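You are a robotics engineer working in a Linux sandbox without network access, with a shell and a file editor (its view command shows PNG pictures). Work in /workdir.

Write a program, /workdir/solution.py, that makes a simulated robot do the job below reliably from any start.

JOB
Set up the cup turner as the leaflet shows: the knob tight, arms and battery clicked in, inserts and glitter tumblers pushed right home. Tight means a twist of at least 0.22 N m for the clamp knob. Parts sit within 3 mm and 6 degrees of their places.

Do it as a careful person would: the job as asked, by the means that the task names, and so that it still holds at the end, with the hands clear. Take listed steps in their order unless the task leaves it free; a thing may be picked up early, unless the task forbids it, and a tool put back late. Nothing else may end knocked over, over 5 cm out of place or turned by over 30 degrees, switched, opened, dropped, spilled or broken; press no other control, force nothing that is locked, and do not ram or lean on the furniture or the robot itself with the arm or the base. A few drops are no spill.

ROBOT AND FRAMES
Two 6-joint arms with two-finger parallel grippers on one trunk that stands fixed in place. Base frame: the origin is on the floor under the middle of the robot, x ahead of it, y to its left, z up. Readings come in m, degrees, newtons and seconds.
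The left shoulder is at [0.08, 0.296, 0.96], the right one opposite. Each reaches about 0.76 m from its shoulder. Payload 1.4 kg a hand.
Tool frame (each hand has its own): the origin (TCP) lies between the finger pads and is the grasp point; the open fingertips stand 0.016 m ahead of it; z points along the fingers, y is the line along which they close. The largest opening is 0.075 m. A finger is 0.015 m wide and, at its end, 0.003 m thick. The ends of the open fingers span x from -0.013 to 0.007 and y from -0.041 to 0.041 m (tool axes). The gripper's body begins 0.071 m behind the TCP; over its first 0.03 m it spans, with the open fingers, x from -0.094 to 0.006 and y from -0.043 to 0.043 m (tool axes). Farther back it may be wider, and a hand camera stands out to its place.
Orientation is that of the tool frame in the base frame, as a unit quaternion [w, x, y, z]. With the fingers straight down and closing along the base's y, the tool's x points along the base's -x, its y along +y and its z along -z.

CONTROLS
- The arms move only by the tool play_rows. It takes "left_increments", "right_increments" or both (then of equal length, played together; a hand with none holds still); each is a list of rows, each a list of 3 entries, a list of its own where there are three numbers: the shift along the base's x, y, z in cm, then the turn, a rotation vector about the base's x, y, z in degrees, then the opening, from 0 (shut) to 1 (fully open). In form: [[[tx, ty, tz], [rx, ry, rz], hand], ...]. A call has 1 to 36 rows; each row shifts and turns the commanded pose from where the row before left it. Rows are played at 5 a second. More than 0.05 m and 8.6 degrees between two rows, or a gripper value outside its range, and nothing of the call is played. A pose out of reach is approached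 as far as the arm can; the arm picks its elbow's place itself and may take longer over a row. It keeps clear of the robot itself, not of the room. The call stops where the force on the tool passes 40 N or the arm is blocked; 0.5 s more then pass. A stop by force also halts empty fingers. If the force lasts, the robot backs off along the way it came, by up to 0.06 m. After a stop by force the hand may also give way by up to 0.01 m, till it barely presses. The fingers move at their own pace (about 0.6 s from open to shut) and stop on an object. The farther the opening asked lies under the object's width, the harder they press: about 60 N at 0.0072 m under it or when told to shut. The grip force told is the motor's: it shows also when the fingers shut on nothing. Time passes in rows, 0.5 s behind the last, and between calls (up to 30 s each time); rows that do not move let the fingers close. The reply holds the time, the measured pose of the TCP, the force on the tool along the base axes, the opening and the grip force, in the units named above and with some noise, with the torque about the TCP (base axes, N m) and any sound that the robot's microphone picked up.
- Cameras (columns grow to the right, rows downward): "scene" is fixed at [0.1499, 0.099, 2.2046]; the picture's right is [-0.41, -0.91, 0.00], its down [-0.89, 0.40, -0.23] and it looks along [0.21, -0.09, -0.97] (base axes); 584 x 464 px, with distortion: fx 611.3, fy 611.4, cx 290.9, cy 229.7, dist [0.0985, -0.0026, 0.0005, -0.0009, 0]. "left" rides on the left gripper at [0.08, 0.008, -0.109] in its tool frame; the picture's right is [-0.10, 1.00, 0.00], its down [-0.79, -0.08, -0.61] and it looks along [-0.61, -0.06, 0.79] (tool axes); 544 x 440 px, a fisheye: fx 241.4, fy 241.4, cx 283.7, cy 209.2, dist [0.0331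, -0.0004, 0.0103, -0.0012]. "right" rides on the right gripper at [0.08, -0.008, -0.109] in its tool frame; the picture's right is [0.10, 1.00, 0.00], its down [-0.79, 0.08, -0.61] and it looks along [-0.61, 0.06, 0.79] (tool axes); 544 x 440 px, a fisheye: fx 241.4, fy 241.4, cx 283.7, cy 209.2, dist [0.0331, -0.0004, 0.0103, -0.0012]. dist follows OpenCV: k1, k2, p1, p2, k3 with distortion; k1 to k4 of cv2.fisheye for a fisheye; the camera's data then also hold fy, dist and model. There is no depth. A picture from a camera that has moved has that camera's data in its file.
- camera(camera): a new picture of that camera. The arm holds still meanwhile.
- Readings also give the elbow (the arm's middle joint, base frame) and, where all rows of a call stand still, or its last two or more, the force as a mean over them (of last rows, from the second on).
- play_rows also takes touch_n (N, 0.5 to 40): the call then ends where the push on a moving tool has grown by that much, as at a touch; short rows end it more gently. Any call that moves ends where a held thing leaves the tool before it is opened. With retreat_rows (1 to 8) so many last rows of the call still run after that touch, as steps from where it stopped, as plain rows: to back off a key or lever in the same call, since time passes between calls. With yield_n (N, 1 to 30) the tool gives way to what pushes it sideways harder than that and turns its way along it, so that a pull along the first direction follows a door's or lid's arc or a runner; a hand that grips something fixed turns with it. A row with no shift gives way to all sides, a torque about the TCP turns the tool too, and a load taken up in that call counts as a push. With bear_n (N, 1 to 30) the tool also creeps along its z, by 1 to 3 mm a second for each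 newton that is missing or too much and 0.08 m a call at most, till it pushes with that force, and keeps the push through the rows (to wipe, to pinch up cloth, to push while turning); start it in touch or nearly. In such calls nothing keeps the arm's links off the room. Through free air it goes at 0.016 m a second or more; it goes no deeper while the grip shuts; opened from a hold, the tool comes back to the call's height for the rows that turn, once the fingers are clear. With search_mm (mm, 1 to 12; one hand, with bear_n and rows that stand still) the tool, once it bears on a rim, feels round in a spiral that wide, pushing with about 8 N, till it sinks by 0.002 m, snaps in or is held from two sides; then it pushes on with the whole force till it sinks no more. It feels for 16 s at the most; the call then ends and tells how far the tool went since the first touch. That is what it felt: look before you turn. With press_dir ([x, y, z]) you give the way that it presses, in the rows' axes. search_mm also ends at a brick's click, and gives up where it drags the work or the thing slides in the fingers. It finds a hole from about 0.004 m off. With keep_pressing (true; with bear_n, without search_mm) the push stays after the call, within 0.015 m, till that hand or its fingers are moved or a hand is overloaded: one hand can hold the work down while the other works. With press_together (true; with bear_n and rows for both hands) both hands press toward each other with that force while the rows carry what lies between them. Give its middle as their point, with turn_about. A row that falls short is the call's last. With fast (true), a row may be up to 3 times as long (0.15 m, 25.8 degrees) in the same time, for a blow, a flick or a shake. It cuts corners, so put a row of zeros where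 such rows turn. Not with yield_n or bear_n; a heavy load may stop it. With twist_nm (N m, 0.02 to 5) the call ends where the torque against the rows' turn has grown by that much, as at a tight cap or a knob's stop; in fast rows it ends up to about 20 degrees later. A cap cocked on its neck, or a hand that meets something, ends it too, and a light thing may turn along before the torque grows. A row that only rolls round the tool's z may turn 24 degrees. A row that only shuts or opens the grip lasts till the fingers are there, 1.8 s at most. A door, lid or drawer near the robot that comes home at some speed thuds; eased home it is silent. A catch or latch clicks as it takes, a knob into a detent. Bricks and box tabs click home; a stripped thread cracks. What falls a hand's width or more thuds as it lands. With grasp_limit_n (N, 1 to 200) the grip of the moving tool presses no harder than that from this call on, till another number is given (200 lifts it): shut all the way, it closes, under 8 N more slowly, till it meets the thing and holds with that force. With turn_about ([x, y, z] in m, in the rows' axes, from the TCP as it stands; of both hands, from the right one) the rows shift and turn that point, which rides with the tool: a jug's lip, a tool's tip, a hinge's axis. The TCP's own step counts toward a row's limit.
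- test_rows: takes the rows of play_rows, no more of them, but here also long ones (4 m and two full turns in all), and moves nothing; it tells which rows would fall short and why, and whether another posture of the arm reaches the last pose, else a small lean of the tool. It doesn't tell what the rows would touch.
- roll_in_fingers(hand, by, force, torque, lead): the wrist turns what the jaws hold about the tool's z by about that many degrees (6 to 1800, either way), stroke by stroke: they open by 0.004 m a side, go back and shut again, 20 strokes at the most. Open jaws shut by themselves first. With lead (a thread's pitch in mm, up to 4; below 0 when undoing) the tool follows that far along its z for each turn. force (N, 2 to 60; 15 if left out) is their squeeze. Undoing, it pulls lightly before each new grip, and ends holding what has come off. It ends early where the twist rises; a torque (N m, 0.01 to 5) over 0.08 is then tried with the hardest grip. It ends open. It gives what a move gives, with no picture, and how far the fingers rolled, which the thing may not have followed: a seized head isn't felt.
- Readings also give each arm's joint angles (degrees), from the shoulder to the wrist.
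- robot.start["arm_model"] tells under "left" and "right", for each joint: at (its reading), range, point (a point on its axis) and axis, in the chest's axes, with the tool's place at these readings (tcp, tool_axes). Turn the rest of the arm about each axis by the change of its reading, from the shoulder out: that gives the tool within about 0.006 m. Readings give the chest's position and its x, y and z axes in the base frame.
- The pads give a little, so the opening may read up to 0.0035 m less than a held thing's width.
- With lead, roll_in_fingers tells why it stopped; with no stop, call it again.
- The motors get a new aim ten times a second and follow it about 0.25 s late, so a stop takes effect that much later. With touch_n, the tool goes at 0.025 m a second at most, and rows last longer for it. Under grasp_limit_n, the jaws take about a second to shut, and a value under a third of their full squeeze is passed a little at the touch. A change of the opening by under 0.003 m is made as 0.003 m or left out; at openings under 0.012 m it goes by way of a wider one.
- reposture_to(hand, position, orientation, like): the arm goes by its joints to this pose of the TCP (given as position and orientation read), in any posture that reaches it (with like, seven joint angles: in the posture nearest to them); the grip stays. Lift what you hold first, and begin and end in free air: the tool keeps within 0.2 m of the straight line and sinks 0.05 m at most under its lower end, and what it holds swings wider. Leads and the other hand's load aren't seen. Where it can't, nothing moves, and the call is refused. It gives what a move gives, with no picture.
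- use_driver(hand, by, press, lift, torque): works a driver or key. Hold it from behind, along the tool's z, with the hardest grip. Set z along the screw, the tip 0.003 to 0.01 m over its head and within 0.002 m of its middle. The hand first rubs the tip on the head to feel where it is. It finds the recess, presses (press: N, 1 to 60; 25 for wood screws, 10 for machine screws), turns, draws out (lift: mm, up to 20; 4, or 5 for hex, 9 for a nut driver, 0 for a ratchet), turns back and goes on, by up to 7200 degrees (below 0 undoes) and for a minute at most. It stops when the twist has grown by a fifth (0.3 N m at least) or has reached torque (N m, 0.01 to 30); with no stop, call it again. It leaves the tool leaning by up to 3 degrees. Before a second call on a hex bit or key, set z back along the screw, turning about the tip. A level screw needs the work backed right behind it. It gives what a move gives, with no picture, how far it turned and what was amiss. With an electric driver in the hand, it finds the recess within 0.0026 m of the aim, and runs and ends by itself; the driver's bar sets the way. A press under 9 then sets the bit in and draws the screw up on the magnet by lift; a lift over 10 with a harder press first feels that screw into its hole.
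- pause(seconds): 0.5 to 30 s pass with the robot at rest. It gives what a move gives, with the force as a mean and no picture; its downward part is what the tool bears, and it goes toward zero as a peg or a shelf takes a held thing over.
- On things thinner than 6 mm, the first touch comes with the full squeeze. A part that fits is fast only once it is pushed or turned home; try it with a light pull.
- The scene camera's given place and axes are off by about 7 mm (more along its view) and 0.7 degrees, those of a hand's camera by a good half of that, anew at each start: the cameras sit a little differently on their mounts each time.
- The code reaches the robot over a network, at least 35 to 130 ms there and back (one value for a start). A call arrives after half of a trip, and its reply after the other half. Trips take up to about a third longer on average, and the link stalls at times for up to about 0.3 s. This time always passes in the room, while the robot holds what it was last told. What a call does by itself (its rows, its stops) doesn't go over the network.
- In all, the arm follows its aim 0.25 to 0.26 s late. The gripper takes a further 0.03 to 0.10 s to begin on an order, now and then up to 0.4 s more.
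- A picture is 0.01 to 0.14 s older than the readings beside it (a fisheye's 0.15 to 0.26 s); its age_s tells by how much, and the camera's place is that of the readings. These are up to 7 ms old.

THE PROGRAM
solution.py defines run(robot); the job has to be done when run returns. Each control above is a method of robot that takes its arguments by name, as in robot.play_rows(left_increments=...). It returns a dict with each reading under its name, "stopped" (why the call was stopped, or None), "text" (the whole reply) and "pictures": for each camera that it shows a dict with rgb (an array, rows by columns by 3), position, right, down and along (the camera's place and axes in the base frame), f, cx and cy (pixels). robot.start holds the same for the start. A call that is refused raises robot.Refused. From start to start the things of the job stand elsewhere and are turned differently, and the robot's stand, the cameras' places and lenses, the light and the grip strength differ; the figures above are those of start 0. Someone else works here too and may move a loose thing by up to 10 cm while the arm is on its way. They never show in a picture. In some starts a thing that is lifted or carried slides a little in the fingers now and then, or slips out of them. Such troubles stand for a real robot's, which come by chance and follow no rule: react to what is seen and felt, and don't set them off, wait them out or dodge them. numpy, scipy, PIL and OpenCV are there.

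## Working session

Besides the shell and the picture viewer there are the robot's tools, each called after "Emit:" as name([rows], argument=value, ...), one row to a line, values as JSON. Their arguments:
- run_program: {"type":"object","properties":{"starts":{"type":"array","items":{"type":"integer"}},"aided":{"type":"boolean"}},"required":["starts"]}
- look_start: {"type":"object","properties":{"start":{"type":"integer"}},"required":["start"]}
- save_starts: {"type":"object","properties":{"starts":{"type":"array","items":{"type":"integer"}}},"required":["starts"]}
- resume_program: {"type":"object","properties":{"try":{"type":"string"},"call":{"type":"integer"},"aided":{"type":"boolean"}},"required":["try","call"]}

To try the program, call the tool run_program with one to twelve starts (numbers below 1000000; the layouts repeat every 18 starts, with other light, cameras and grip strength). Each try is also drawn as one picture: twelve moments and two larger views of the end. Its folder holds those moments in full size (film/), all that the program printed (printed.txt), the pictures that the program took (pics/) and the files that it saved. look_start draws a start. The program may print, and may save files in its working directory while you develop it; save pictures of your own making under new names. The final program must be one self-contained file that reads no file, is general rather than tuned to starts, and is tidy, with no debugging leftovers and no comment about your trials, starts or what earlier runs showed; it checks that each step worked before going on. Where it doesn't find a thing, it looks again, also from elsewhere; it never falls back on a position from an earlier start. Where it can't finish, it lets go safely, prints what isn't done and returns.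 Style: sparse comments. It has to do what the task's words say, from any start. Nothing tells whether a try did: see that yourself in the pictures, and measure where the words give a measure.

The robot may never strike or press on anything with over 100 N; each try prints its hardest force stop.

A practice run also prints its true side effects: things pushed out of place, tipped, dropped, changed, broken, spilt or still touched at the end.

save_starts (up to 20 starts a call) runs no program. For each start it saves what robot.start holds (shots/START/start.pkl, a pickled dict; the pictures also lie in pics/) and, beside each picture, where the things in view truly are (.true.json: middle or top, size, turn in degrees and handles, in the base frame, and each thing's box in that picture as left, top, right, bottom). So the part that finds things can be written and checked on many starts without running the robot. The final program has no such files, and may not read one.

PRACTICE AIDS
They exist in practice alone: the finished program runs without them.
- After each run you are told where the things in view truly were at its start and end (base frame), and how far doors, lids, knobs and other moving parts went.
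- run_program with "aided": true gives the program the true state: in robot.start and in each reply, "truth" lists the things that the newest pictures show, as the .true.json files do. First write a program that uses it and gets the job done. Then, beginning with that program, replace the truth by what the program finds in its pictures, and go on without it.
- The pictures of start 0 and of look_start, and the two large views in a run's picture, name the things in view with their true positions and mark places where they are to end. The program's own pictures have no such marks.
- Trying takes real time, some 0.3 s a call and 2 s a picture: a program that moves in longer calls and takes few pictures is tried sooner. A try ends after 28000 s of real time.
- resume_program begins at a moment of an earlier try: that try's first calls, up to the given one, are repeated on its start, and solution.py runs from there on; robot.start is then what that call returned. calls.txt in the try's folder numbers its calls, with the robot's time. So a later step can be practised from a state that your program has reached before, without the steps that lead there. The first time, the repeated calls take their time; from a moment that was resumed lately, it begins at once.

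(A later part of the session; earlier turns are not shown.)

Emit:
run_program(starts=[216,219,222,224,226,227,229,230], aided=true)

```text
start 216: the program crashed; ended at 171 s after 103 calls; force stops 0; side effects: turner motor1 is still touched; picture: runs/031_start216/film.png
truly, at the start (base frame, m): turner base middle [0.526, 0.105, 0.807], turned -88.0 degrees; turner motor middle [0.586, 0.292, 0.779], turned -88.0 degrees; drip pan middle [0.43, 0.482, 0.756], turned -107.0 degrees; cup insert middle [0.417, 0.38, 0.778], turned -88.0 degrees; glitter tumbler middle [0.544, -0.172, 0.783], turned -88.0 degrees; turner motor middle [0.581, -0.062, 0.779], turned 2.0 degrees; drip pan middle [0.641, -0.32, 0.754], turned -104.0 degrees; cup insert middle [0.433, -0.176, 0.778], turned -88.0 degrees; glitter tumbler middle [0.528, 0.383, 0.783], turned -88.0 degrees; clamp bar middle [0.347, 0.13, 0.753], turned -100.0 degrees; turner arm middle [0.433, 0.275, 0.76], turned -88.0 degrees; turner arm middle [0.443, -0.069, 0.76], turned -88.0 degrees; clamp knob middle [0.314, -0.011, 0.755], turned 86.0 degrees; battery pack middle [0.668, -0.13, 0.763], turned -9.0 degrees; cup rest middle [0.483, 0.382, 0.753], turned -88.0 degrees; work board middle [0.511, 0.105, 0.744], turned -88.0 degrees
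truly, at the end (base frame, m): turner base middle [0.432, 0.096, 0.807], turned -88.0 degrees; turner motor middle [0.483, 0.166, 0.813], turned -88.0 degrees; drip pan middle [0.43, 0.482, 0.756], turned -107.0 degrees; cup insert middle [0.417, 0.38, 0.778], turned -88.0 degrees; glitter tumbler middle [0.544, -0.172, 0.783], turned -88.0 degrees; turner motor middle [0.581, -0.062, 0.779], turned 2.0 degrees; drip pan middle [0.641, -0.32, 0.754], turned -104.0 degrees; cup insert middle [0.433, -0.176, 0.778], turned -88.0 degrees; glitter tumbler middle [0.528, 0.383, 0.783], turned -88.0 degrees; clamp bar middle [0.456, -0.257, 0.753], turned -180.0 degrees; turner arm middle [0.433, 0.275, 0.76], turned -88.0 degrees; turner arm middle [0.443, -0.069, 0.76], turned -88.0 degrees; clamp knob middle [0.314, -0.011, 0.755], turned 86.0 degrees; battery pack middle [0.668, -0.13, 0.763], turned -9.0 degrees; work board middle [0.511, 0.105, 0.744], turned -88.0 degrees; cup rest middle [0.483, 0.382, 0.753], turned -88.0 degrees
Traceback (most recent call last):
  File "solution.py", line 2574, in run
    try:_run(robot)
        ~~~~^^^^^^^
  File "solution.py", line 2486, in run
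    job.mount(seat)
    ~~~~~~~~~^^^^^^
  File "solution.py", line 2510, in mount
    try:_mount(self,seat)
        ~~~~~~^^^^^^^^^^^
  File "solution.py", line 2449, in mount
    self.work_on(seat)
    ~~~~~~~~~~~~^^^^^^
  File "solution.py", line 2404, in work_on
    self.insert(seat)
    ~~~~~~~~~~~^^^^^^
  File "solution.py", line 2266, in insert
    if not self.slide(hand, seat):
           ~~~~~~~~~~^^^^^^^^^^^^
  File "solution.py", line 2237, in slide
    for hop in [None] + hops * (travel > seat.engaged > 5 * MM):
                        ~~~~~^~~~~~~~~~~~~~~~~~~~~~~~~~~~~~~~~~
TypeError: can't multiply sequence by non-int of type 'numpy.bool'

start 219: the program crashed; ended at 169 s after 101 calls; force stops 0; side effects: turner motor1 is still touched; picture: runs/031_start219/film.png
truly, at the start (base frame, m): turner base middle [0.528, 0.016, 0.807], turned -91.0 degrees; turner motor middle [0.597, 0.2, 0.779], turned -91.0 degrees; drip pan middle [0.37, 0.386, 0.756], turned 97.0 degrees; cup insert middle [0.431, 0.295, 0.778], turned -91.0 degrees; glitter tumbler middle [0.534, -0.262, 0.783], turned -91.0 degrees; turner motor middle [0.576, -0.154, 0.779], turned -1.0 degrees; drip pan middle [0.373, -0.36, 0.756], turned -95.0 degrees; cup insert middle [0.423, -0.261, 0.778], turned -91.0 degrees; glitter tumbler middle [0.542, 0.294, 0.783], turned -91.0 degrees; clamp bar middle [0.384, 0.063, 0.753], turned -91.0 degrees; turner arm middle [0.443, 0.189, 0.76], turned -91.0 degrees; turner arm middle [0.438, -0.155, 0.76], turned -91.0 degrees; clamp knob middle [0.322, -0.132, 0.755], turned 82.0 degrees; battery pack middle [0.331, -0.237, 0.761], turned 179.0 degrees; cup rest middle [0.489, -0.262, 0.753], turned -91.0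 degrees; work board middle [0.513, 0.016, 0.744], turned -91.0 degrees
truly, at the end (base frame, m): turner base middle [0.435, 0.048, 0.807], turned -90.0 degrees; turner motor middle [0.488, 0.116, 0.814], turned -90.0 degrees; drip pan middle [0.37, 0.386, 0.756], turned 97.0 degrees; cup insert middle [0.431, 0.295, 0.778], turned -91.0 degrees; glitter tumbler middle [0.534, -0.262, 0.783], turned -91.0 degrees; turner motor middle [0.576, -0.154, 0.779], turned -1.0 degrees; drip pan middle [0.373, -0.36, 0.756], turned -95.0 degrees; cup insert middle [0.423, -0.261, 0.778], turned -91.0 degrees; glitter tumbler middle [0.542, 0.294, 0.783], turned -91.0 degrees; clamp bar middle [0.551, 0.374, 0.753], turned 15.0 degrees; turner arm middle [0.443, 0.189, 0.76], turned -91.0 degrees; turner arm middle [0.438, -0.155, 0.76], turned -91.0 degrees; clamp knob middle [0.322, -0.132, 0.755], turned 82.0 degrees; battery pack middle [0.331, -0.237, 0.761], turned 179.0 degrees; work board middle [0.513, 0.016, 0.744], turned -91.0 degrees; cup rest middle [0.497, 0.294, 0.753], turned -91.0 degrees
Traceback (most recent call last):
  File "solution.py", line 2574, in run
    try:_run(robot)
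        ~~~~^^^^^^^
  File "solution.py", line 2486, in run
    job.mount(seat)
    ~~~~~~~~~^^^^^^
  File "solution.py", line 2510, in mount
    try:_mount(self,seat)
        ~~~~~~^^^^^^^^^^^
  File "solution.py", line 2449, in mount
    self.work_on(seat)
    ~~~~~~~~~~~~^^^^^^
  File "solution.py", line 2404, in work_on
    self.insert(seat)
    ~~~~~~~~~~~^^^^^^
  File "solution.py", line 2266, in insert
    if not self.slide(hand, seat):
           ~~~~~~~~~~^^^^^^^^^^^^
  File "solution.py", line 2237, in slide
    for hop in [None] + hops * (travel > seat.engaged > 5 * MM):
                        ~~~~~^~~~~~~~~~~~~~~~~~~~~~~~~~~~~~~~~~
TypeError: can't multiply sequence by non-int of type 'numpy.bool'

start 222: the program crashed; ended at 266 s after 153 calls; force stops 0; side effects: turner motor1 is still touched; picture: runs/031_start222/film.png
truly, at the start (base frame, m): turner base middle [0.495, 0.166, 0.807], turned 176.0 degrees; turner motor middle [0.553, 0.318, 0.779], turned -92.0 degrees; drip pan middle [0.353, 0.539, 0.756], turned -174.0 degrees; cup insert middle [0.389, 0.417, 0.778], turned -92.0 degrees; glitter tumbler middle [0.482, -0.143, 0.783], turned -92.0 degrees; turner motor middle [0.526, -0.035, 0.779], turned -2.0 degrees; drip pan middle [0.299, 0.095, 0.756], turned 164.0 degrees; cup insert middle [0.371, -0.139, 0.778], turned -92.0 degrees; glitter tumbler middle [0.5, 0.413, 0.783], turned -92.0 degrees; clamp bar middle [0.293, 0.247, 0.751], turned 95.0 degrees; turner arm middle [0.399, 0.31, 0.76], turned -92.0 degrees; turner arm middle [0.388, -0.034, 0.76], turned -92.0 degrees; clamp knob middle [0.264, -0.052, 0.755], turned -90.0 degrees; battery pack middle [0.448, -0.219, 0.763], turned -9.0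 degrees; cup rest middle [0.455, 0.414, 0.753], turned -92.0 degrees; work board middle [0.466, 0.136, 0.744], turned -92.0 degrees
truly, at the end (base frame, m): turner base middle [0.426, 0.068, 0.807], turned -94.0 degrees; turner motor middle [0.484, 0.132, 0.815], turned -94.0 degrees; drip pan middle [0.353, 0.539, 0.756], turned -174.0 degrees; cup insert middle [0.389, 0.417, 0.778], turned -92.0 degrees; glitter tumbler middle [0.482, -0.143, 0.783], turned -92.0 degrees; turner motor middle [0.584, -0.13, 0.779], turned -75.0 degrees; drip pan middle [0.57, -0.226, 0.756], turned 105.0 degrees; cup insert middle [0.371, -0.139, 0.778], turned -92.0 degrees; glitter tumbler middle [0.5, 0.413, 0.783], turned -92.0 degrees; clamp bar middle [0.293, 0.247, 0.751], turned 95.0 degrees; turner arm middle [0.399, 0.31, 0.76], turned -92.0 degrees; turner arm middle [0.453, 0.494, 0.76], turned -75.0 degrees; clamp knob middle [0.264, -0.052, 0.755], turned -90.0 degrees; battery pack middle [0.448, -0.219, 0.763], turned -9.0 degrees; work board middle [0.466, 0.136, 0.744], turned -92.0 degrees; cup rest middle [0.437, -0.141, 0.753], turned -92.0 degrees
Traceback (most recent call last):
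  File "solution.py", line 2574, in run
    try:_run(robot)
        ~~~~^^^^^^^
  File "solution.py", line 2486, in run
    job.mount(seat)
    ~~~~~~~~~^^^^^^
  File "solution.py", line 2510, in mount
    try:_mount(self,seat)
        ~~~~~~^^^^^^^^^^^
  File "solution.py", line 2449, in mount
    self.work_on(seat)
    ~~~~~~~~~~~~^^^^^^
  File "solution.py", line 2404, in work_on
    self.insert(seat)
    ~~~~~~~~~~~^^^^^^
  File "solution.py", line 2266, in insert
    if not self.slide(hand, seat):
           ~~~~~~~~~~^^^^^^^^^^^^
  File "solution.py", line 2237, in slide
    for hop in [None] + hops * (travel > seat.engaged > 5 * MM):
                        ~~~~~^~~~~~~~~~~~~~~~~~~~~~~~~~~~~~~~~~
TypeError: can't multiply sequence by non-int of type 'numpy.bool'

start 224: the program crashed; ended at 110 s after 59 calls; force stops 0; side effects: turner motor1 is still touched; picture: runs/031_start224/film.png
truly, at the start (base frame, m): turner base middle [0.426, 0.065, 0.807], turned -91.0 degrees; turner motor middle [0.494, 0.249, 0.779], turned -91.0 degrees; drip pan middle [0.344, 0.483, 0.756], turned 9.0 degrees; cup insert middle [0.329, 0.344, 0.778], turned -91.0 degrees; glitter tumbler middle [0.432, -0.214, 0.783], turned -91.0 degrees; turner motor middle [0.474, -0.105, 0.779], turned -1.0 degrees; drip pan middle [0.254, -0.297, 0.756], turned -84.0 degrees; cup insert middle [0.321, -0.212, 0.778], turned -91.0 degrees; glitter tumbler middle [0.44, 0.342, 0.783], turned -91.0 degrees; clamp bar middle [0.281, 0.111, 0.753], turned -91.0 degrees; turner arm middle [0.341, 0.238, 0.76], turned -91.0 degrees; turner arm middle [0.336, -0.106, 0.76], turned -91.0 degrees; clamp knob middle [0.22, -0.065, 0.754], turned -126.0 degrees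; battery pack middle [0.551, -0.125, 0.763], turned 16.0 degrees; cup rest middle [0.395, 0.343, 0.753], turned -91.0 degrees; work board middle [0.411, 0.065, 0.744], turned -91.0 degrees
truly, at the end (base frame, m): turner base middle [0.426, 0.065, 0.807], turned -91.0 degrees; turner motor middle [0.48, 0.132, 0.814], turned -91.0 degrees; drip pan middle [0.344, 0.483, 0.756], turned 9.0 degrees; cup insert middle [0.329, 0.344, 0.778], turned -91.0 degrees; glitter tumbler middle [0.432, -0.214, 0.783], turned -91.0 degrees; turner motor middle [0.474, -0.105, 0.779], turned -1.0 degrees; drip pan middle [0.254, -0.297, 0.756], turned -84.0 degrees; cup insert middle [0.321, -0.212, 0.778], turned -91.0 degrees; glitter tumbler middle [0.44, 0.342, 0.783], turned -91.0 degrees; clamp bar middle [0.281, 0.111, 0.753], turned -91.0 degrees; turner arm middle [0.341, 0.238, 0.76], turned -91.0 degrees; turner arm middle [0.336, -0.106, 0.76], turned -91.0 degrees; clamp knob middle [0.22, -0.065, 0.754], turned -126.0 degrees; battery pack middle [0.551, -0.125, 0.763], turned 16.0 degrees; work board middle [0.411, 0.065, 0.744], turned -91.0 degrees; cup rest middle [0.395, 0.343, 0.753], turned -91.0 degrees
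Traceback (most recent call last):
  File "solution.py", line 2574, in run
    try:_run(robot)
        ~~~~^^^^^^^
  File "solution.py", line 2486, in run
    job.mount(seat)
    ~~~~~~~~~^^^^^^
  File "solution.py", line 2510, in mount
    try:_mount(self,seat)
        ~~~~~~^^^^^^^^^^^
  File "solution.py", line 2449, in mount
    self.work_on(seat)
    ~~~~~~~~~~~~^^^^^^
  File "solution.py", line 2404, in work_on
    self.insert(seat)
    ~~~~~~~~~~~^^^^^^
  File "solution.py", line 2266, in insert
    if not self.slide(hand, seat):
           ~~~~~~~~~~^^^^^^^^^^^^
  File "solution.py", line 2237, in slide
    for hop in [None] + hops * (travel > seat.engaged > 5 * MM):
                        ~~~~~^~~~~~~~~~~~~~~~~~~~~~~~~~~~~~~~~~
TypeError: can't multiply sequence by non-int of type 'numpy.bool'

start 226: the program crashed; ended at 220 s after 125 calls; force stops 0; side effects: turner motor1 is still touched; picture: runs/031_start226/film.png
truly, at the start (base frame, m): turner base middle [0.532, -0.024, 0.807], turned -90.0 degrees; turner motor middle [0.598, 0.16, 0.779], turned -90.0 degrees; drip pan middle [0.432, 0.402, 0.755], turned -119.0 degrees; cup insert middle [0.432, 0.254, 0.778], turned -90.0 degrees; glitter tumbler middle [0.54, -0.302, 0.783], turned -90.0 degrees; turner motor middle [0.581, -0.193, 0.779], turned 0.0 degrees; drip pan middle [0.673, -0.377, 0.756], turned -179.0 degrees; cup insert middle [0.429, -0.302, 0.778], turned -90.0 degrees; glitter tumbler middle [0.543, 0.254, 0.783], turned -90.0 degrees; clamp bar middle [0.387, 0.021, 0.753], turned -90.0 degrees; turner arm middle [0.445, 0.148, 0.76], turned -90.0 degrees; turner arm middle [0.443, -0.196, 0.76], turned -90.0 degrees; clamp knob middle [0.397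, -0.145, 0.758], turned 75.0 degrees; battery pack middle [0.328, -0.273, 0.76], turned 180.0 degrees; cup rest middle [0.495, -0.302, 0.753], turned -90.0 degrees; cup rest middle [0.498, 0.254, 0.753], turned -90.0 degrees
truly, at the end (base frame, m): turner base middle [0.417, 0.002, 0.806], turned -90.0 degrees; turner motor middle [0.47, 0.07, 0.815], turned -89.0 degrees; drip pan middle [0.432, 0.402, 0.755], turned -119.0 degrees; cup insert middle [0.432, 0.254, 0.778], turned -90.0 degrees; glitter tumbler middle [0.54, -0.302, 0.783], turned -90.0 degrees; turner motor middle [0.581, -0.193, 0.779], turned 0.0 degrees; drip pan middle [0.673, -0.377, 0.756], turned -179.0 degrees; cup insert middle [0.429, -0.302, 0.778], turned -90.0 degrees; glitter tumbler middle [0.543, 0.254, 0.783], turned -90.0 degrees; clamp bar middle [0.449, -0.383, 0.753], turned -165.0 degrees; turner arm middle [0.445, 0.148, 0.76], turned -90.0 degrees; turner arm middle [0.443, -0.196, 0.76], turned -90.0 degrees; clamp knob middle [0.371, -0.163, 0.758], turned 75.0 degrees; battery pack middle [0.328, -0.273, 0.76], turned 180.0 degrees; work board middle [0.517, -0.024, 0.744], turned -90.0 degrees; cup rest middle [0.498, 0.254, 0.753], turned -90.0 degrees
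Traceback (most recent call last):
  File "solution.py", line 2574, in run
    try:_run(robot)
        ~~~~^^^^^^^
  File "solution.py", line 2486, in run
    job.mount(seat)
    ~~~~~~~~~^^^^^^
  File "solution.py", line 2510, in mount
    try:_mount(self,seat)
        ~~~~~~^^^^^^^^^^^
  File "solution.py", line 2449, in mount
    self.work_on(seat)
    ~~~~~~~~~~~~^^^^^^
  File "solution.py", line 2404, in work_on
    self.insert(seat)
    ~~~~~~~~~~~^^^^^^
  File "solution.py", line 2266, in insert
    if not self.slide(hand, seat):
           ~~~~~~~~~~^^^^^^^^^^^^
  File "solution.py", line 2237, in slide
    for hop in [None] + hops * (travel > seat.engaged > 5 * MM):
                        ~~~~~^~~~~~~~~~~~~~~~~~~~~~~~~~~~~~~~~~
TypeError: can't multiply sequence by non-int of type 'numpy.bool'

start 227: the program crashed; ended at 182 s after 104 calls; force stops 0; side effects: turner motor1 is still touched; picture: runs/031_start227/film.png
truly, at the start (base frame, m): turner base middle [0.442, 0.114, 0.807], turned 88.0 degrees; turner motor middle [0.491, 0.277, 0.779], turned -90.0 degrees; drip pan middle [0.401, 0.505, 0.756], turned 5.0 degrees; cup insert middle [0.324, 0.37, 0.778], turned -90.0 degrees; glitter tumbler middle [0.435, -0.186, 0.783], turned -90.0 degrees; turner motor middle [0.475, -0.077, 0.779], turned 0.0 degrees; drip pan middle [0.589, -0.294, 0.755], turned 171.0 degrees; cup insert middle [0.324, -0.186, 0.778], turned -90.0 degrees; glitter tumbler middle [0.435, 0.37, 0.783], turned -90.0 degrees; clamp bar middle [0.25, 0.127, 0.753], turned 74.0 degrees; turner arm middle [0.337, 0.264, 0.76], turned -90.0 degrees; turner arm middle [0.337, -0.08, 0.76], turned -90.0 degrees; clamp knob middle [0.268, 0.014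, 0.758], turned 61.0 degrees; battery pack middle [0.537, -0.108, 0.763], turned 27.0 degrees; cup rest middle [0.39, 0.37, 0.753], turned -90.0 degrees; work board middle [0.41, 0.092, 0.744], turned -90.0 degrees
truly, at the end (base frame, m): turner base middle [0.431, 0.089, 0.807], turned -87.0 degrees; turner motor middle [0.48, 0.16, 0.816], turned -87.0 degrees; drip pan middle [0.401, 0.505, 0.756], turned 5.0 degrees; cup insert middle [0.324, 0.37, 0.778], turned -90.0 degrees; glitter tumbler middle [0.435, -0.186, 0.783], turned -90.0 degrees; turner motor middle [0.436, -0.11, 0.779], turned -74.0 degrees; drip pan middle [0.589, -0.294, 0.755], turned 171.0 degrees; cup insert middle [0.324, -0.186, 0.778], turned -90.0 degrees; glitter tumbler middle [0.435, 0.37, 0.783], turned -90.0 degrees; clamp bar middle [0.25, 0.127, 0.753], turned 74.0 degrees; turner arm middle [0.337, 0.264, 0.76], turned -90.0 degrees; turner arm middle [0.337, -0.08, 0.76], turned -90.0 degrees; clamp knob middle [0.268, 0.014, 0.758], turned 61.0 degrees; battery pack middle [0.537, -0.108, 0.763], turned 27.0 degrees; work board middle [0.41, 0.092, 0.744], turned -90.0 degrees; cup rest middle [0.39, 0.37, 0.753], turned -90.0 degrees
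Traceback (most recent call last):
  File "solution.py", line 2574, in run
    try:_run(robot)
        ~~~~^^^^^^^
  File "solution.py", line 2486, in run
    job.mount(seat)
    ~~~~~~~~~^^^^^^
  File "solution.py", line 2510, in mount
    try:_mount(self,seat)
        ~~~~~~^^^^^^^^^^^
  File "solution.py", line 2449, in mount
    self.work_on(seat)
    ~~~~~~~~~~~~^^^^^^
  File "solution.py", line 2404, in work_on
    self.insert(seat)
    ~~~~~~~~~~~^^^^^^
  File "solution.py", line 2266, in insert
    if not self.slide(hand, seat):
           ~~~~~~~~~~^^^^^^^^^^^^
  File "solution.py", line 2237, in slide
    for hop in [None] + hops * (travel > seat.engaged > 5 * MM):
                        ~~~~~^~~~~~~~~~~~~~~~~~~~~~~~~~~~~~~~~~
TypeError: can't multiply sequence by non-int of type 'numpy.bool'

start 229: the program crashed; ended at 193 s after 106 calls; force stops 0; side effects: turner motor1 is still touched; picture: runs/031_start229/film.png
truly, at the start (base frame, m): turner base middle [0.442, 0.019, 0.807], turned 176.0 degrees; turner motor middle [0.456, 0.206, 0.779], turned -91.0 degrees; drip pan middle [0.385, 0.411, 0.756], turned -53.0 degrees; cup insert middle [0.291, 0.301, 0.778], turned -91.0 degrees; glitter tumbler middle [0.395, -0.257, 0.783], turned -91.0 degrees; turner motor middle [0.436, -0.148, 0.779], turned -1.0 degrees; drip pan middle [0.503, -0.396, 0.756], turned -102.0 degrees; cup insert middle [0.284, -0.255, 0.778], turned -91.0 degrees; glitter tumbler middle [0.402, 0.299, 0.783], turned -91.0 degrees; clamp bar middle [0.207, 0.113, 0.753], turned -98.0 degrees; turner arm middle [0.303, 0.195, 0.76], turned -91.0 degrees; turner arm middle [0.299, -0.149, 0.76], turned -91.0 degrees; clamp knob middle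 [0.219, -0.087, 0.758], turned -162.0 degrees; battery pack middle [0.529, -0.297, 0.763], turned 3.0 degrees; cup rest middle [0.35, -0.256, 0.753], turned -91.0 degrees; work board middle [0.373, 0.022, 0.744], turned -91.0 degrees
truly, at the end (base frame, m): turner base middle [0.417, 0.02, 0.807], turned -92.0 degrees; turner motor middle [0.472, 0.087, 0.815], turned -92.0 degrees; drip pan middle [0.385, 0.411, 0.756], turned -53.0 degrees; cup insert middle [0.291, 0.301, 0.778], turned -91.0 degrees; glitter tumbler middle [0.395, -0.257, 0.783], turned -91.0 degrees; turner motor middle [0.477, -0.182, 0.779], turned -75.0 degrees; drip pan middle [0.503, -0.396, 0.756], turned -102.0 degrees; cup insert middle [0.284, -0.255, 0.778], turned -91.0 degrees; glitter tumbler middle [0.402, 0.299, 0.783], turned -91.0 degrees; clamp bar middle [0.207, 0.113, 0.753], turned -98.0 degrees; turner arm middle [0.303, 0.195, 0.76], turned -91.0 degrees; turner arm middle [0.299, -0.149, 0.76], turned -91.0 degrees; clamp knob middle [0.219, -0.087, 0.758], turned -162.0 degrees; battery pack middle [0.529, -0.297, 0.763], turned 3.0 degrees; work board middle [0.373, 0.022, 0.744], turned -91.0 degrees; cup rest middle [0.357, 0.3, 0.753], turned -91.0 degrees
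Traceback (most recent call last):
  File "solution.py", line 2574, in run
    try:_run(robot)
        ~~~~^^^^^^^
  File "solution.py", line 2486, in run
    job.mount(seat)
    ~~~~~~~~~^^^^^^
  File "solution.py", line 2510, in mount
    try:_mount(self,seat)
        ~~~~~~^^^^^^^^^^^
  File "solution.py", line 2449, in mount
    self.work_on(seat)
    ~~~~~~~~~~~~^^^^^^
  File "solution.py", line 2404, in work_on
    self.insert(seat)
    ~~~~~~~~~~~^^^^^^
  File "solution.py", line 2266, in insert
    if not self.slide(hand, seat):
           ~~~~~~~~~~^^^^^^^^^^^^
  File "solution.py", line 2237, in slide
    for hop in [None] + hops * (travel > seat.engaged > 5 * MM):
                        ~~~~~^~~~~~~~~~~~~~~~~~~~~~~~~~~~~~~~~~
TypeError: can't multiply sequence by non-int of type 'numpy.bool'

start 230: the program crashed; ended at 239 s after 144 calls; force stops 0; side effects: turner motor1 is still touched; picture: runs/031_start230/film.png
truly, at the start (base frame, m): turner base middle [0.476, 0.086, 0.807], turned 86.0 degrees; turner motor middle [0.55, 0.257, 0.779], turned -89.0 degrees; drip pan middle [0.521, 0.473, 0.756], turned 81.0 degrees; cup insert middle [0.382, 0.348, 0.778], turned -89.0 degrees; glitter tumbler middle [0.499, -0.207, 0.783], turned -89.0 degrees; turner motor middle [0.538, -0.097, 0.779], turned 1.0 degrees; drip pan middle [0.642, -0.106, 0.756], turned -177.0 degrees; cup insert middle [0.388, -0.208, 0.778], turned -89.0 degrees; glitter tumbler middle [0.493, 0.349, 0.783], turned -89.0 degrees; clamp bar middle [0.308, 0.098, 0.753], turned -107.0 degrees; turner arm middle [0.397, 0.242, 0.76], turned -89.0 degrees; turner arm middle [0.4, -0.102, 0.76], turned -89.0 degrees; clamp knob middle [0.305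, -0.069, 0.758], turned 149.0 degrees; battery pack middle [0.49, -0.291, 0.763], turned -53.0 degrees; cup rest middle [0.448, 0.349, 0.753], turned -89.0 degrees; work board middle [0.471, 0.071, 0.744], turned -89.0 degrees
truly, at the end (base frame, m): turner base middle [0.431, 0.083, 0.807], turned -89.0 degrees; turner motor middle [0.482, 0.153, 0.815], turned -89.0 degrees; drip pan middle [0.521, 0.473, 0.756], turned 81.0 degrees; cup insert middle [0.382, 0.348, 0.778], turned -89.0 degrees; glitter tumbler middle [0.499, -0.207, 0.783], turned -89.0 degrees; turner motor middle [0.538, -0.097, 0.779], turned 1.0 degrees; drip pan middle [0.642, -0.106, 0.756], turned -177.0 degrees; cup insert middle [0.388, -0.208, 0.778], turned -89.0 degrees; glitter tumbler middle [0.493, 0.349, 0.783], turned -89.0 degrees; clamp bar middle [0.422, 0.43, 0.753], turned -15.0 degrees; turner arm middle [0.424, 0.271, 0.76], turned -91.0 degrees; turner arm middle [0.4, -0.102, 0.76], turned -89.0 degrees; clamp knob middle [0.305, -0.069, 0.758], turned 149.0 degrees; battery pack middle [0.49, -0.291, 0.763], turned -53.0 degrees; work board middle [0.471, 0.071, 0.744], turned -89.0 degrees; cup rest middle [0.448, 0.349, 0.753], turned -89.0 degrees
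Traceback (most recent call last):
  File "solution.py", line 2574, in run
    try:_run(robot)
        ~~~~^^^^^^^
  File "solution.py", line 2486, in run
    job.mount(seat)
    ~~~~~~~~~^^^^^^
  File "solution.py", line 2510, in mount
    try:_mount(self,seat)
        ~~~~~~^^^^^^^^^^^
  File "solution.py", line 2449, in mount
    self.work_on(seat)
    ~~~~~~~~~~~~^^^^^^
  File "solution.py", line 2404, in work_on
    self.insert(seat)
    ~~~~~~~~~~~^^^^^^
  File "solution.py", line 2266, in insert
    if not self.slide(hand, seat):
           ~~~~~~~~~~^^^^^^^^^^^^
  File "solution.py", line 2237, in slide
    for hop in [None] + hops * (travel > seat.engaged > 5 * MM):
                        ~~~~~^~~~~~~~~~~~~~~~~~~~~~~~~~~~~~~~~~
TypeError: can't multiply sequence by non-int of type 'numpy.bool'
```

```bash
cd /workdir && grep -n "hops \*" dev/*.py; grep -nE "\] ?\* ?\(" dev/*.py | head -30; wc -l dev/*.py
```

```text
dev/p7_job.py:191:        for hop in [None] + hops * (travel > seat.engaged > 5 * MM):
dev/kin.py:24:            r=rv(s.ax[i]*(q[i]-s.at[i]))
dev/p1_models.py:52:        edges = [(a[i], b[i]) for i in (0, 1, 3)] + [(a[0], a[1]), (a[0], a[3])] * (k == 0)
dev/p2_view.py:25:        return local[..., :2] * (self.bend(np.arctan2(r, local[..., 2])) / r)[..., None] * self.focal + self.middle
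dev/p2_view.py:75:        normal = unit(along[keep])[:, ::-1] * (1, -1)
dev/p2_view.py:96:        along = 1.0 * self.normal[:, None, ::-1] * (1, -1)
dev/p3_hand.py:38:        self.wrist = self.points[5] + self.axes[5] * ((self.points[4] - self.points[5]) @ self.axes[5])
dev/p3_hand.py:73:        upper, lower, reach = (v - A[1] * (v @ A[1])[..., None] for v in (P[2] - P[1], P[3] - P[2], reach))
dev/p3_hand.py:136:        self.cover = self.cover * np.outer(fade, fade) + np.diag(np.r_[np.zeros(24), self.LOCAL ** 2] * (1 - fade ** 2))
dev/p4c_find.py:190:            shifts = by[..., :3] * (reach * (0.2, 0.2, 0) + 0.004)[:, None] @ np.swapaxes(axes, 1, 2)
dev/p5_grasp.py:91:        obstacles, itself = self.world.fixtures + self.world.lying([part]), [new_part(part.kind, place.T)] * (part is not hand.held)
dev/p6a_seats.py:35:        return same[(same[:, :3, :3] * (inv(self.T) @ T)[:3, :3]).sum((1, 2)).argmax()]
dev/p7_job.py:78:                planned = [move.place] * (not move.place.final)
dev/p7_job.py:277:                free += [hand.twist] * (not wary)
    40 dev/bundle.py
     8 dev/crop.py
    56 dev/dbg.py
    43 dev/dims.py
    36 dev/kin.py
    85 dev/lab.py
     4 dev/load.py
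    16 dev/mont.py
   285 dev/p0_geom.py
   138 dev/p1_models.py
   217 dev/p2_view.py
   338 dev/p3_hand.py
   196 dev/p4a_world.py
   258 dev/p4c_find.py
   157 dev/p4d_survey.py
   193 dev/p5_grasp.py
    62 dev/p6a_seats.py
   142 dev/p6b_push.py
    60 dev/p6c_base.py
   447 dev/p7_job.py
    24 dev/show.py
    19 dev/truth.py
    39 dev/xlib.py
  2863 total
```

```bash
cd /workdir && cat dev/p7_job.py
```

```text
# ---------------------------------------------------------------- handling parts

def squeezed(local, grasp):
    """A part's pose in the hand once the pads have squared and centred it."""
    point = apply(local @ grasp, (0, 0, PAD_AHEAD * MM))
    return pose(point * (1, 0, 1), rot(np.cross((local @ grasp)[:3, 1], EY))) @ pose(-point) @ local


class Handler:
    """Takes parts up, carries them and puts them down."""

    def __init__(self, world):
        self.world, self.planner, self.base = world, Planner(world), world.base

    def grip(self, part, move):
        """Shut the hand on a part; tells False if the part turns out to lie elsewhere."""
        world, hand = self.world, move.hand

        def tool():
            return moved(part.T @ move.grasp, move.aside * EX)

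        world.park(world.other(hand))
        hand.preshape(move.width + 2 * move.room)
        hand.shunned.append(tool())
        world.travel(hand, moved(tool(), HOVER * EZ))
        found = inspect(world, hand, part)
        if found:
            hand.creep(tool(), -EZ, (35, 22, 12))
            part.slack = resting(part.T, 1.5, 1.5, 0.1 if part is self.base else 1)
            found = world.look(hand, part).shows(part) > 0.33 or inspect(world, hand, part)
        if found:
            hand.creep(tool(), -EZ, (5, 1.5, 0))
            hand.jaws(0)
            LOG("GRIP", part.kind, "%.1f of %.1f" % (hand.width / MM, move.width / MM), P6(inv(tool()) @ hand.T))
            if abs(hand.width - move.width) > (5 * MM if move.width > 6 * MM else 3 * MM) or hand.width < 0.4 * MM:
                part.lost = True
                raise Trouble("the %s hand missed the %s" % (hand.side, part.kind))
            hand.hold(part)
        hand.shunned.pop()
        return found

    def take(self, part, move):
        hand = move.hand
        if self.grip(part, move):
            part.local = squeezed(part.local, move.grasp)
            if part.kind == "knob" and hand.width < 30 * MM < move.width:
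                part.local = part.local @ turn(EZ, 30)
            hand.hold(part)
            hand.rise(HOVER, speed=0.015)
            self.world.look(hand)

    def release(self, hand, room, parent=None):
        hand.jaws(hand.width + 2 * room + 1 * MM)
        part = hand.drop()
        part.attach(parent)
        hand.rise(HOVER)
        return part

    def put(self, hand, place, room):
        world, part = self.world, hand.held
        LOG("PUT", part.kind, P6(inv(world.board.T) @ place.T), describe(place.T @ inv(part.local)))
        world.travel(hand, moved(place.T @ inv(part.local), 0.03 * EZ))
        world.look(hand)
        hand.creep(place.T @ inv(part.local), -EZ, (18, 10, 5, 1.5, -1.5))
        self.release(hand, room)
        part.T = place.T
        inspect(world, hand, part)

    def fetch(self, part, goals):
        """Get a part into a hand that can take it to one of the goals; gives the hand, that place and its room."""
        for _ in range(7):
            planned = []
            if part.lost:
                seek(self.world, part)
            if not isinstance(part.parent, Hand):
                move = self.planner.next_move(part, goals())
                planned = [move.place] * (not move.place.final)
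                self.take(part, move)
            if isinstance(part.parent, Hand):
                hand = part.parent
                place, room = self.planner.onward(hand, lambda: planned, goals)
                if place.final:
                    return hand, place, room
                if not planned:
                    hand.shunned += [place.T @ inv(part.local) for place in goals()[:24]]
                self.put(hand, place, room)
        raise Trouble("the %s can't be got hold of" % part.kind)

    def set_aside(self, part, keep_out=()):
        self.put(*self.fetch(part, lambda: self.planner.stops(part, keep_out, True, 16)))

    def drag_base(self, path):
        """Slide the base along the path by its post, with some of its weight taken up."""
        move, path = plan_drag(self.planner, path)
        LOG("DRAG", move.hand.side, describe(self.base.T @ move.grasp), len(path), P6(inv(self.world.board.T) @ path[-1]))
        if self.grip(self.base, move):
            hand, grasp = move.hand, inv(self.base.local)
            hand.step(0.007 * EZ, speed=0.004)
            lift = (hand.T @ inv(grasp))[2, 3] - path[0][2, 3]
            hand.follow([moved(T @ grasp, lift * EZ) for T in path], 0.01)
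            hand.step(-0.007 * EZ, speed=0.004)
            hand.relax()
            self.release(hand, move.room)
            self.base.T = path[-1]
            inspect(self.world, hand, self.base)
            LOG("DRAGGED", P6(inv(self.world.board.T) @ self.base.T))

    def arrange_base(self):
        """Bring the base to where both hands can work on it, clearing its way first."""
        for _ in range(10):
            path, blocking = plan_base(self.world)
            if blocking:
                self.set_aside(blocking[0], [new_part("base", T) for T in path[::4] + path[-1:]])
            elif path:
                self.drag_base(path)
            else:
                break

    def watch(self, hand, *sought):
        """Look at the base and these parts; it is trouble if the base has been moved."""
        self.base.slack = resting(self.base.T, 1.5, 0.8, 0.05)
        view = self.world.look(hand, self.base, *sought)
        if view.shows(self.base) < 0.35 and not inspect(self.world, hand, self.base):
            raise Trouble("the base has been moved")
        return view


# ---------------------------------------------------------------- the job

POCKETED = {"motor": (49.6, 46, 62), "battery": (44, 30, 42)}
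HOPS = ((2.7, 0), (-2.7, 0), (0, 2.5), (0, -2.5), (5, 0), (-5, 0))
TIGHT = 0.36


class Job(Handler):
    def __init__(self, world):
        super().__init__(world)
        self.seats, self.entering = seats(self.base), None

    def line_up(self, hand, seat, aim):
        """Bring the held part to aim, given in its seat's frame, looking on the way."""
        part, under = hand.held, [seat.on.part] if seat.on else []

        def tool():
            return seat.T @ aim @ inv(part.local)

        self.world.park(self.world.other(hand))
        before = np.array([moved(tool(), -0.016 * seat.direction + up * EZ) for up in (0.025, 0.012, 0)])
        room = clearance(swept(before, hand.skin()), self.world.lying(under), 8 * MM)
        self.world.travel(hand, before[(np.minimum(hand.reaches(before), 4) + room / MM).argmax()])
        self.watch(hand)
        hand.go(moved(tool(), -0.018 * seat.direction), speed=0.012)
        for marks in ((13, 9.5, 6.5), (4.5, 3, 1.5, 0)):
            self.watch(hand, *under)
            hand.creep(tool(), seat.direction, marks)
        LOG("LINED", seat.name, P6(inv(seat.T @ aim) @ part.T), describe(hand.T))

    def corner_in(self, hand, seat):
        """Dip one corner into the pocket, draw it into the pocket's corner and stand the part up there."""
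        def tipped(toward, degrees, inside, depth):
            corner = pose((toward - EZ) * POCKETED[seat.kind] / 2 * MM)
            lean = corner @ turn(np.cross(EZ, toward), degrees) @ inv(corner)
            return pose((seat.engaged - depth * MM) * EZ - toward * inside * MM) @ lean

        def tool(*stage):
            return seat.T @ tipped(*stage) @ inv(hand.held.local)

        def handiness(toward):
            tools = np.array([tool(toward, 6, 0, depth) for depth in (5, -10, -30)])
            room = clearance(swept(tools, np.vstack([finger_skin(hand.width), BODY_SKIN])), self.world.lying()).min()
            return min(hand.reaches(tools).min(), 30) + 6 * min(room / MM, 5)

        corner = max((np.array([x, y, 0]) for x in (1, -1) for y in (1, -1)), key=handiness)
        LOG("CORNER", corner, "%.0f" % handiness(corner))
        self.line_up(hand, seat, tipped(corner, 6, 2, -2))
        self.entering = seat
        lead = hand.aim @ inv(hand.read)
        for stage in ((6, 2, 5), (6, -6, 5), (3, -6, 5), (0, -5, 6), (0, -2.5, 8), (0, 0, 9)):
            hand.play(hand.rows_along([lead @ hand.calibration.reading(tool(corner, *stage))], 0.003))
            LOG("  stage", stage, P6(inv(seat.T) @ hand.held.T))

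    def slide(self, hand, seat):
        """Push the held part in lightly. Where it meets the rim, try a little to the side, first of all the way
        that the camera judges worst; where it jams, circle. Tells whether it went in."""
        way, start, travel = seat.direction, hand.T, seat.offsets()[0]
        limit, newtons = (4.5, 1.5) if seat.kind in AXLE else (8, 3)
        sight = seat.part.T[:3, 3] - (hand.T @ hand.mount)[:3, 3]
        across = unit(np.cross(way, sight))
        hops = [(np.cross(across, way) * a + across * b) * MM for a, b in HOPS]
        for hop in [None] + hops * (travel > seat.engaged > 5 * MM):
            if hop is not None:
                hand.creep(moved(start, hop), way, (1.5, 1.5, 0))
            push = Push(hand, way, seat.part.T[:3, 3])
            run = travel - (push.origin - start[:3, 3]) @ way
            for radius in (2, 3.5, 5, 0):
                push.until(limit, run + 8 * MM, newtons)
                short = run - push.gained
                if short < seat.catch + 4 * MM or not radius or short > seat.engaged - 4 * MM and radius > 2:
                    break
                push.circle(radius * MM)
            if seat.kind == "battery" and push.depth > run - 6 * MM:
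                push.until(24, run + 20 * MM, 4)
            push.ease()
            LOG("  hop", hop is not None and hop / MM, "short %.1f" % (short / MM))
            if short < max(seat.enough, seat.engaged - 5 * MM):
                break
        self.watch(hand)
        LOG("SLID", seat.name, "travel %.1f" % (travel / MM), "offsets %.1f %.1f %.1f" % tuple(np.divide(seat.offsets(), (MM, MM, 1))))
        return seat.offsets()[0] < seat.enough

    def insert(self, seat):
        hand, place, room = self.fetch(seat.part, seat.places)
        self.world.link.clicked = False
        if seat.kind in POCKETED:
            self.corner_in(hand, seat)
        else:
            self.line_up(hand, seat, pose(-(seat.engaged + 2 * MM) * seat.way, (inv(seat.T) @ place.T)[:3, :3]))
            self.entering = seat
        if not self.slide(hand, seat):
            hand.step(-seat.direction * (seat.engaged - seat.offsets()[0] + 0.018), speed=0.006)
            self.entering = None
            raise Trouble("the %s didn't go in" % seat.name)
        self.entering, seat.fast, seat.presses = None, self.world.link.clicked, 0
        self.release(hand, room, self.base)
        self.examine(seat, hand)

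    def examine(self, seat, hand):
        """Measure how a part sits; one that isn't in its seat is loose again."""
        part, same = seat.part, seat.nearest(seat.part.T)
        part.T = seat.T @ pose(-seat.way * max(seat.offsets()[0], 0)) @ same
        mm, degrees = (0.4, 0.6) if seat.kind in AXLE else (0.5, (1, 1, 8)) if seat.kind == "knob" else (1.5, 1.5)
        part.slack = spread(np.where(seat.way, 2.5, mm), degrees, inv(same))
        quality = self.watch(hand, part).shows(part)
        if quality < 0.35:
            part.attach(None)
            inspect(self.world, hand, part)
        short, aside, angle = seat.offsets()
        inside = short < max(seat.catch + 3 * MM, seat.engaged - 0.012) and aside < 2.6 * MM and angle < 5
        part.attach(self.base if inside else None)
        LOG("SITS", seat.name, "%.2f" % quality, "offsets %.1f %.1f %.1f" % (short / MM, aside / MM, angle), inside, seat.fast)

    def tighten(self, seat):
        """Screw the knob down in strokes, and at last by small steps till the twist has risen enough."""
        world, knob = self.world, seat.part
        phase = turn(EZ, heading(knob.local[:3, 0]))

        def axis():
            return seat.T @ shift(z=7.5) @ phase

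        hand, grasp, span = plan_turning(world, axis())
        LOG("TURN", hand.side, describe(axis() @ grasp), span)
        world.park(world.other(hand))
        hand.preshape(0.044)
        hand.shunned.append(axis() @ grasp)
        world.travel(hand, moved(axis() @ grasp, 0.03 * EZ))
        free, wary = [], False
        for count in range(3600 // span):
            if count % 4 == 0:
                knob.slack = spread((0.3, 0.3, 1.5), (0.3, 0.3, 8))
                self.watch(hand, knob)
            hand.creep(axis() @ grasp, -EZ, (12, 4, 0) if count == 0 else (0,))
            hand.jaws(0)
            if not 0.025 < hand.width < 0.036:
                raise Trouble("the hand missed the knob")
            lead, start = inv(hand.read) @ hand.aim, hand.T

            def aims(first, last):
                return [hand.calibration.reading(T) @ lead for T in stroke(axis(), grasp, first, last, 1.5)[1:]]

            def turned():
                return wrap(heading(start[:3, 1]) - heading(hand.T[:3, 1]))

            twists = []
            if not wary:
                wary = bool(hand.play(hand.rows_along(aims(0, -span), 0.02), twist_nm=0.2)["stopped"])
                free += [hand.twist] * (not wary)
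            for angle in np.arange(max(turned(), 0) + 4, span + 12, 3) if wary else ():
                hand.play(hand.rows_along(aims(1 - angle, -angle), 0.02), rest=1)
                twists.append(hand.twist - np.median(free[-5:] or [0.1]))
                seat.fast = len(twists) > 2 and np.median(twists[-3:]) > TIGHT
                if seat.fast:
                    break
            LOG("  stroke", count, "w%.1f" % (hand.width / MM), "turned %.0f" % turned(), "Mz %.2f" % hand.twist, *["%.2f" % t for t in twists])
            wary, angle = wary and np.median(twists[-3:] or [1]) > 0.1, turned()
            knob.local = moved(knob.local, -EZ * np.clip(seat.offsets()[0], 0, angle / 360 * MM)) @ turn(EZ, -angle)
            if twists:
                hand.relax()
            hand.jaws(0.044)
            if seat.fast:
                break
            phase = phase @ turn(EZ, wrap(-angle, 60))
            hand.go(*stroke(axis(), grasp, -angle - wrap(-angle, 60), 0), speed=0.02)
        hand.shunned.pop()
        hand.rise(HOVER)
        self.examine(seat, hand)

    def touch(self, hand, tool, way, *sought):
        """Bring the fingertips to just short of tool(), the pose in which they touch."""
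        hand.preshape(TIPS)
        hand.shunned.append(tool())
        self.world.travel(hand, moved(tool(), -0.018 * way))
        self.watch(hand, *sought)
        hand.creep(tool(), way, (12, 8, 4.5))
        hand.shunned.pop()
        return apply(hand.T, (0, 0, 0.016))

    def push_home(self, seat):
        """Push a part onto its axle with the fingertips, while the other hand holds the turner down."""
        world, part = self.world, seat.part
        tail = apply(part.T, (part.shape.corners[:, 0].min(), 0, 0)) + 0.014 * EZ * (seat.kind == "insert")
        run = max(seat.offsets()[0], 0)
        hand, tool, hold = plan_press(world, seat, tail, run)
        LOG("PRESS", hand.side, describe(tool), describe(hold), P6(inv(self.base.T) @ hold))
        helper, tool, hold = world.other(hand), inv(part.T) @ tool, inv(self.base.T) @ hold
        world.park(hand)
        brace = Push(helper, -EZ, self.touch(helper, lambda: self.base.T @ hold, -EZ))
        brace.until(27, 0.03, 6)
        push = Push(hand, seat.direction, self.touch(hand, lambda: part.T @ tool, seat.direction), brace)
        push.until(27 if seat.catch else 16, run + 0.035, 2.8)
        self.pressed(seat, push)
        brace.ease()
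        helper.rise(0.04)
        hand.step(0.035 * EZ - 0.01 * seat.direction)
        self.examine(seat, hand)

    def press_down(self, seat):
        part = seat.part
        hand, tool = plan_top_press(self.world, part, apply(part.T, (0, 0, part.shape.corners[:, 2].max())))
        LOG("PRESS", hand.side, describe(tool))
        tool = inv(part.T) @ tool
        self.world.park(self.world.other(hand))
        push = Push(hand, -EZ, self.touch(hand, lambda: part.T @ tool, -EZ))
        push.until(34, 0.035, 4)
        self.pressed(seat, push)
        hand.rise(0.035)
        self.examine(seat, hand)

    def pressed(self, seat, push):
        """End a push. A catch that stays silent under two hard pushes had taken before."""
        seat.presses += push.force > (22 if seat.catch else 12) or push.hand.load > 33
        seat.fast = self.world.link.clicked or seat.presses > bool(seat.catch)
        self.world.link.clicked = False
        push.ease(0.005)
        seat.part.T = moved(seat.part.T, seat.direction * seat.offsets()[0] * seat.fast)

    def home(self, seat):
        if seat.part is None or seat.part.parent is not self.base:
            return False
        if seat.catch:
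            return seat.fast and seat.offsets()[0] < 2.5 * MM
        return seat.offsets()[0] < (1.5 if seat.kind in AXLE and not seat.fast else 3) * MM

    def work_on(self, seat):
        if seat.part.parent is not self.base:
            if len(self.world.group(self.base)) == 1 and not isinstance(seat.part.parent, Hand):
                self.arrange_base()
            self.insert(seat)
        elif seat.kind == "knob":
            self.tighten(seat)
        elif seat.kind in AXLE:
            self.push_home(seat)
        else:
            self.press_down(seat)

    def recover(self, seat, failures):
        """Free the hands after trouble, and find out how things stand."""
        world, entering, self.entering = self.world, self.entering, None
        for hand in world.hands:
            if hand.held and (entering or hand.held is self.base):
                hand.relax()
                self.release(hand, 5 * MM, entering and self.base)
            elif hand.T[2, 3] < TABLE_LEVEL + 0.17:
                if not hand.held and hand.opening == 0:
                    hand.jaws(hand.width + 0.012)
                hand.go(world.raised(hand, hand.T, hand.T[2, 3] + 0.04), speed=0.01)
        hand = peek(world, apply(self.base.T, (0, 0, 0.04)), hidden=world.group(self.base))
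        if hand:
            inspect(world, hand, self.base)
            if seat.part.parent is self.base:
                self.examine(seat, hand)
        for hand in world.hands:
            if hand.held and (failures % 3 == 0 or hand.held is not seat.part):
                hand.shunned.append(seat.T @ seat.nearest(hand.held.T) @ inv(hand.held.local))
                self.put(hand, *self.planner.onward(hand))
        for part in world.parts:
            if part.lost:
                seek(world, part)

    def mount(self, seat):
        taken = [other.part for other in self.seats]
        loose = [part for part in self.world.parts if part.kind == seat.kind and part not in taken]
        seat.part = seat.part or max(loose, key=lambda part: part.T[1, 3])
        failures, shaken = 0, False
        for _ in range(16):
            try:
                if shaken:
                    self.recover(seat, failures)
                shaken = False
                if self.home(seat):
                    LOG("HOME", seat.name)
                    return
                self.work_on(seat)
            except Trouble as trouble:
                print("%s: %s" % (seat.name, trouble))
                LOG("TROUBLE", seat.name, trouble)
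                failures, shaken = failures + 1, True
        raise Trouble("the %s could not be fitted" % seat.name)

    def check(self):
        """Look once more at the parts that the later steps could have nudged."""
        for seat in self.seats[-3:]:
            hand = peek(self.world, seat.part.T[:3, 3], hidden=[seat.part])
            if hand:
                self.examine(seat, hand)
            self.mount(seat)

    def finish(self):
        """Put down what is held and take both hands out of the way."""
        for hand in self.world.hands:
            try:
                if hand.held:
                    self.put(hand, *self.planner.onward(hand))
                self.world.park(hand)
            except Trouble as trouble:
                print(trouble)


def run(robot):
    world = World(robot)
    TRUTH(world, "start")
    try:
        survey(world)
    except Trouble as trouble:
        print("Nothing is done:", trouble)
        return
    job = Job(world)
    try:
        for seat in job.seats:
            job.mount(seat)
        job.check()
    except Trouble as trouble:
        print("Stopped:", trouble)
    job.finish()
    left = [seat.name for seat in job.seats if not job.home(seat)]
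    print("Not done: " + ", ".join(left) if left else "The cup turner is set up.")
    TRUTH(world, "end")
```

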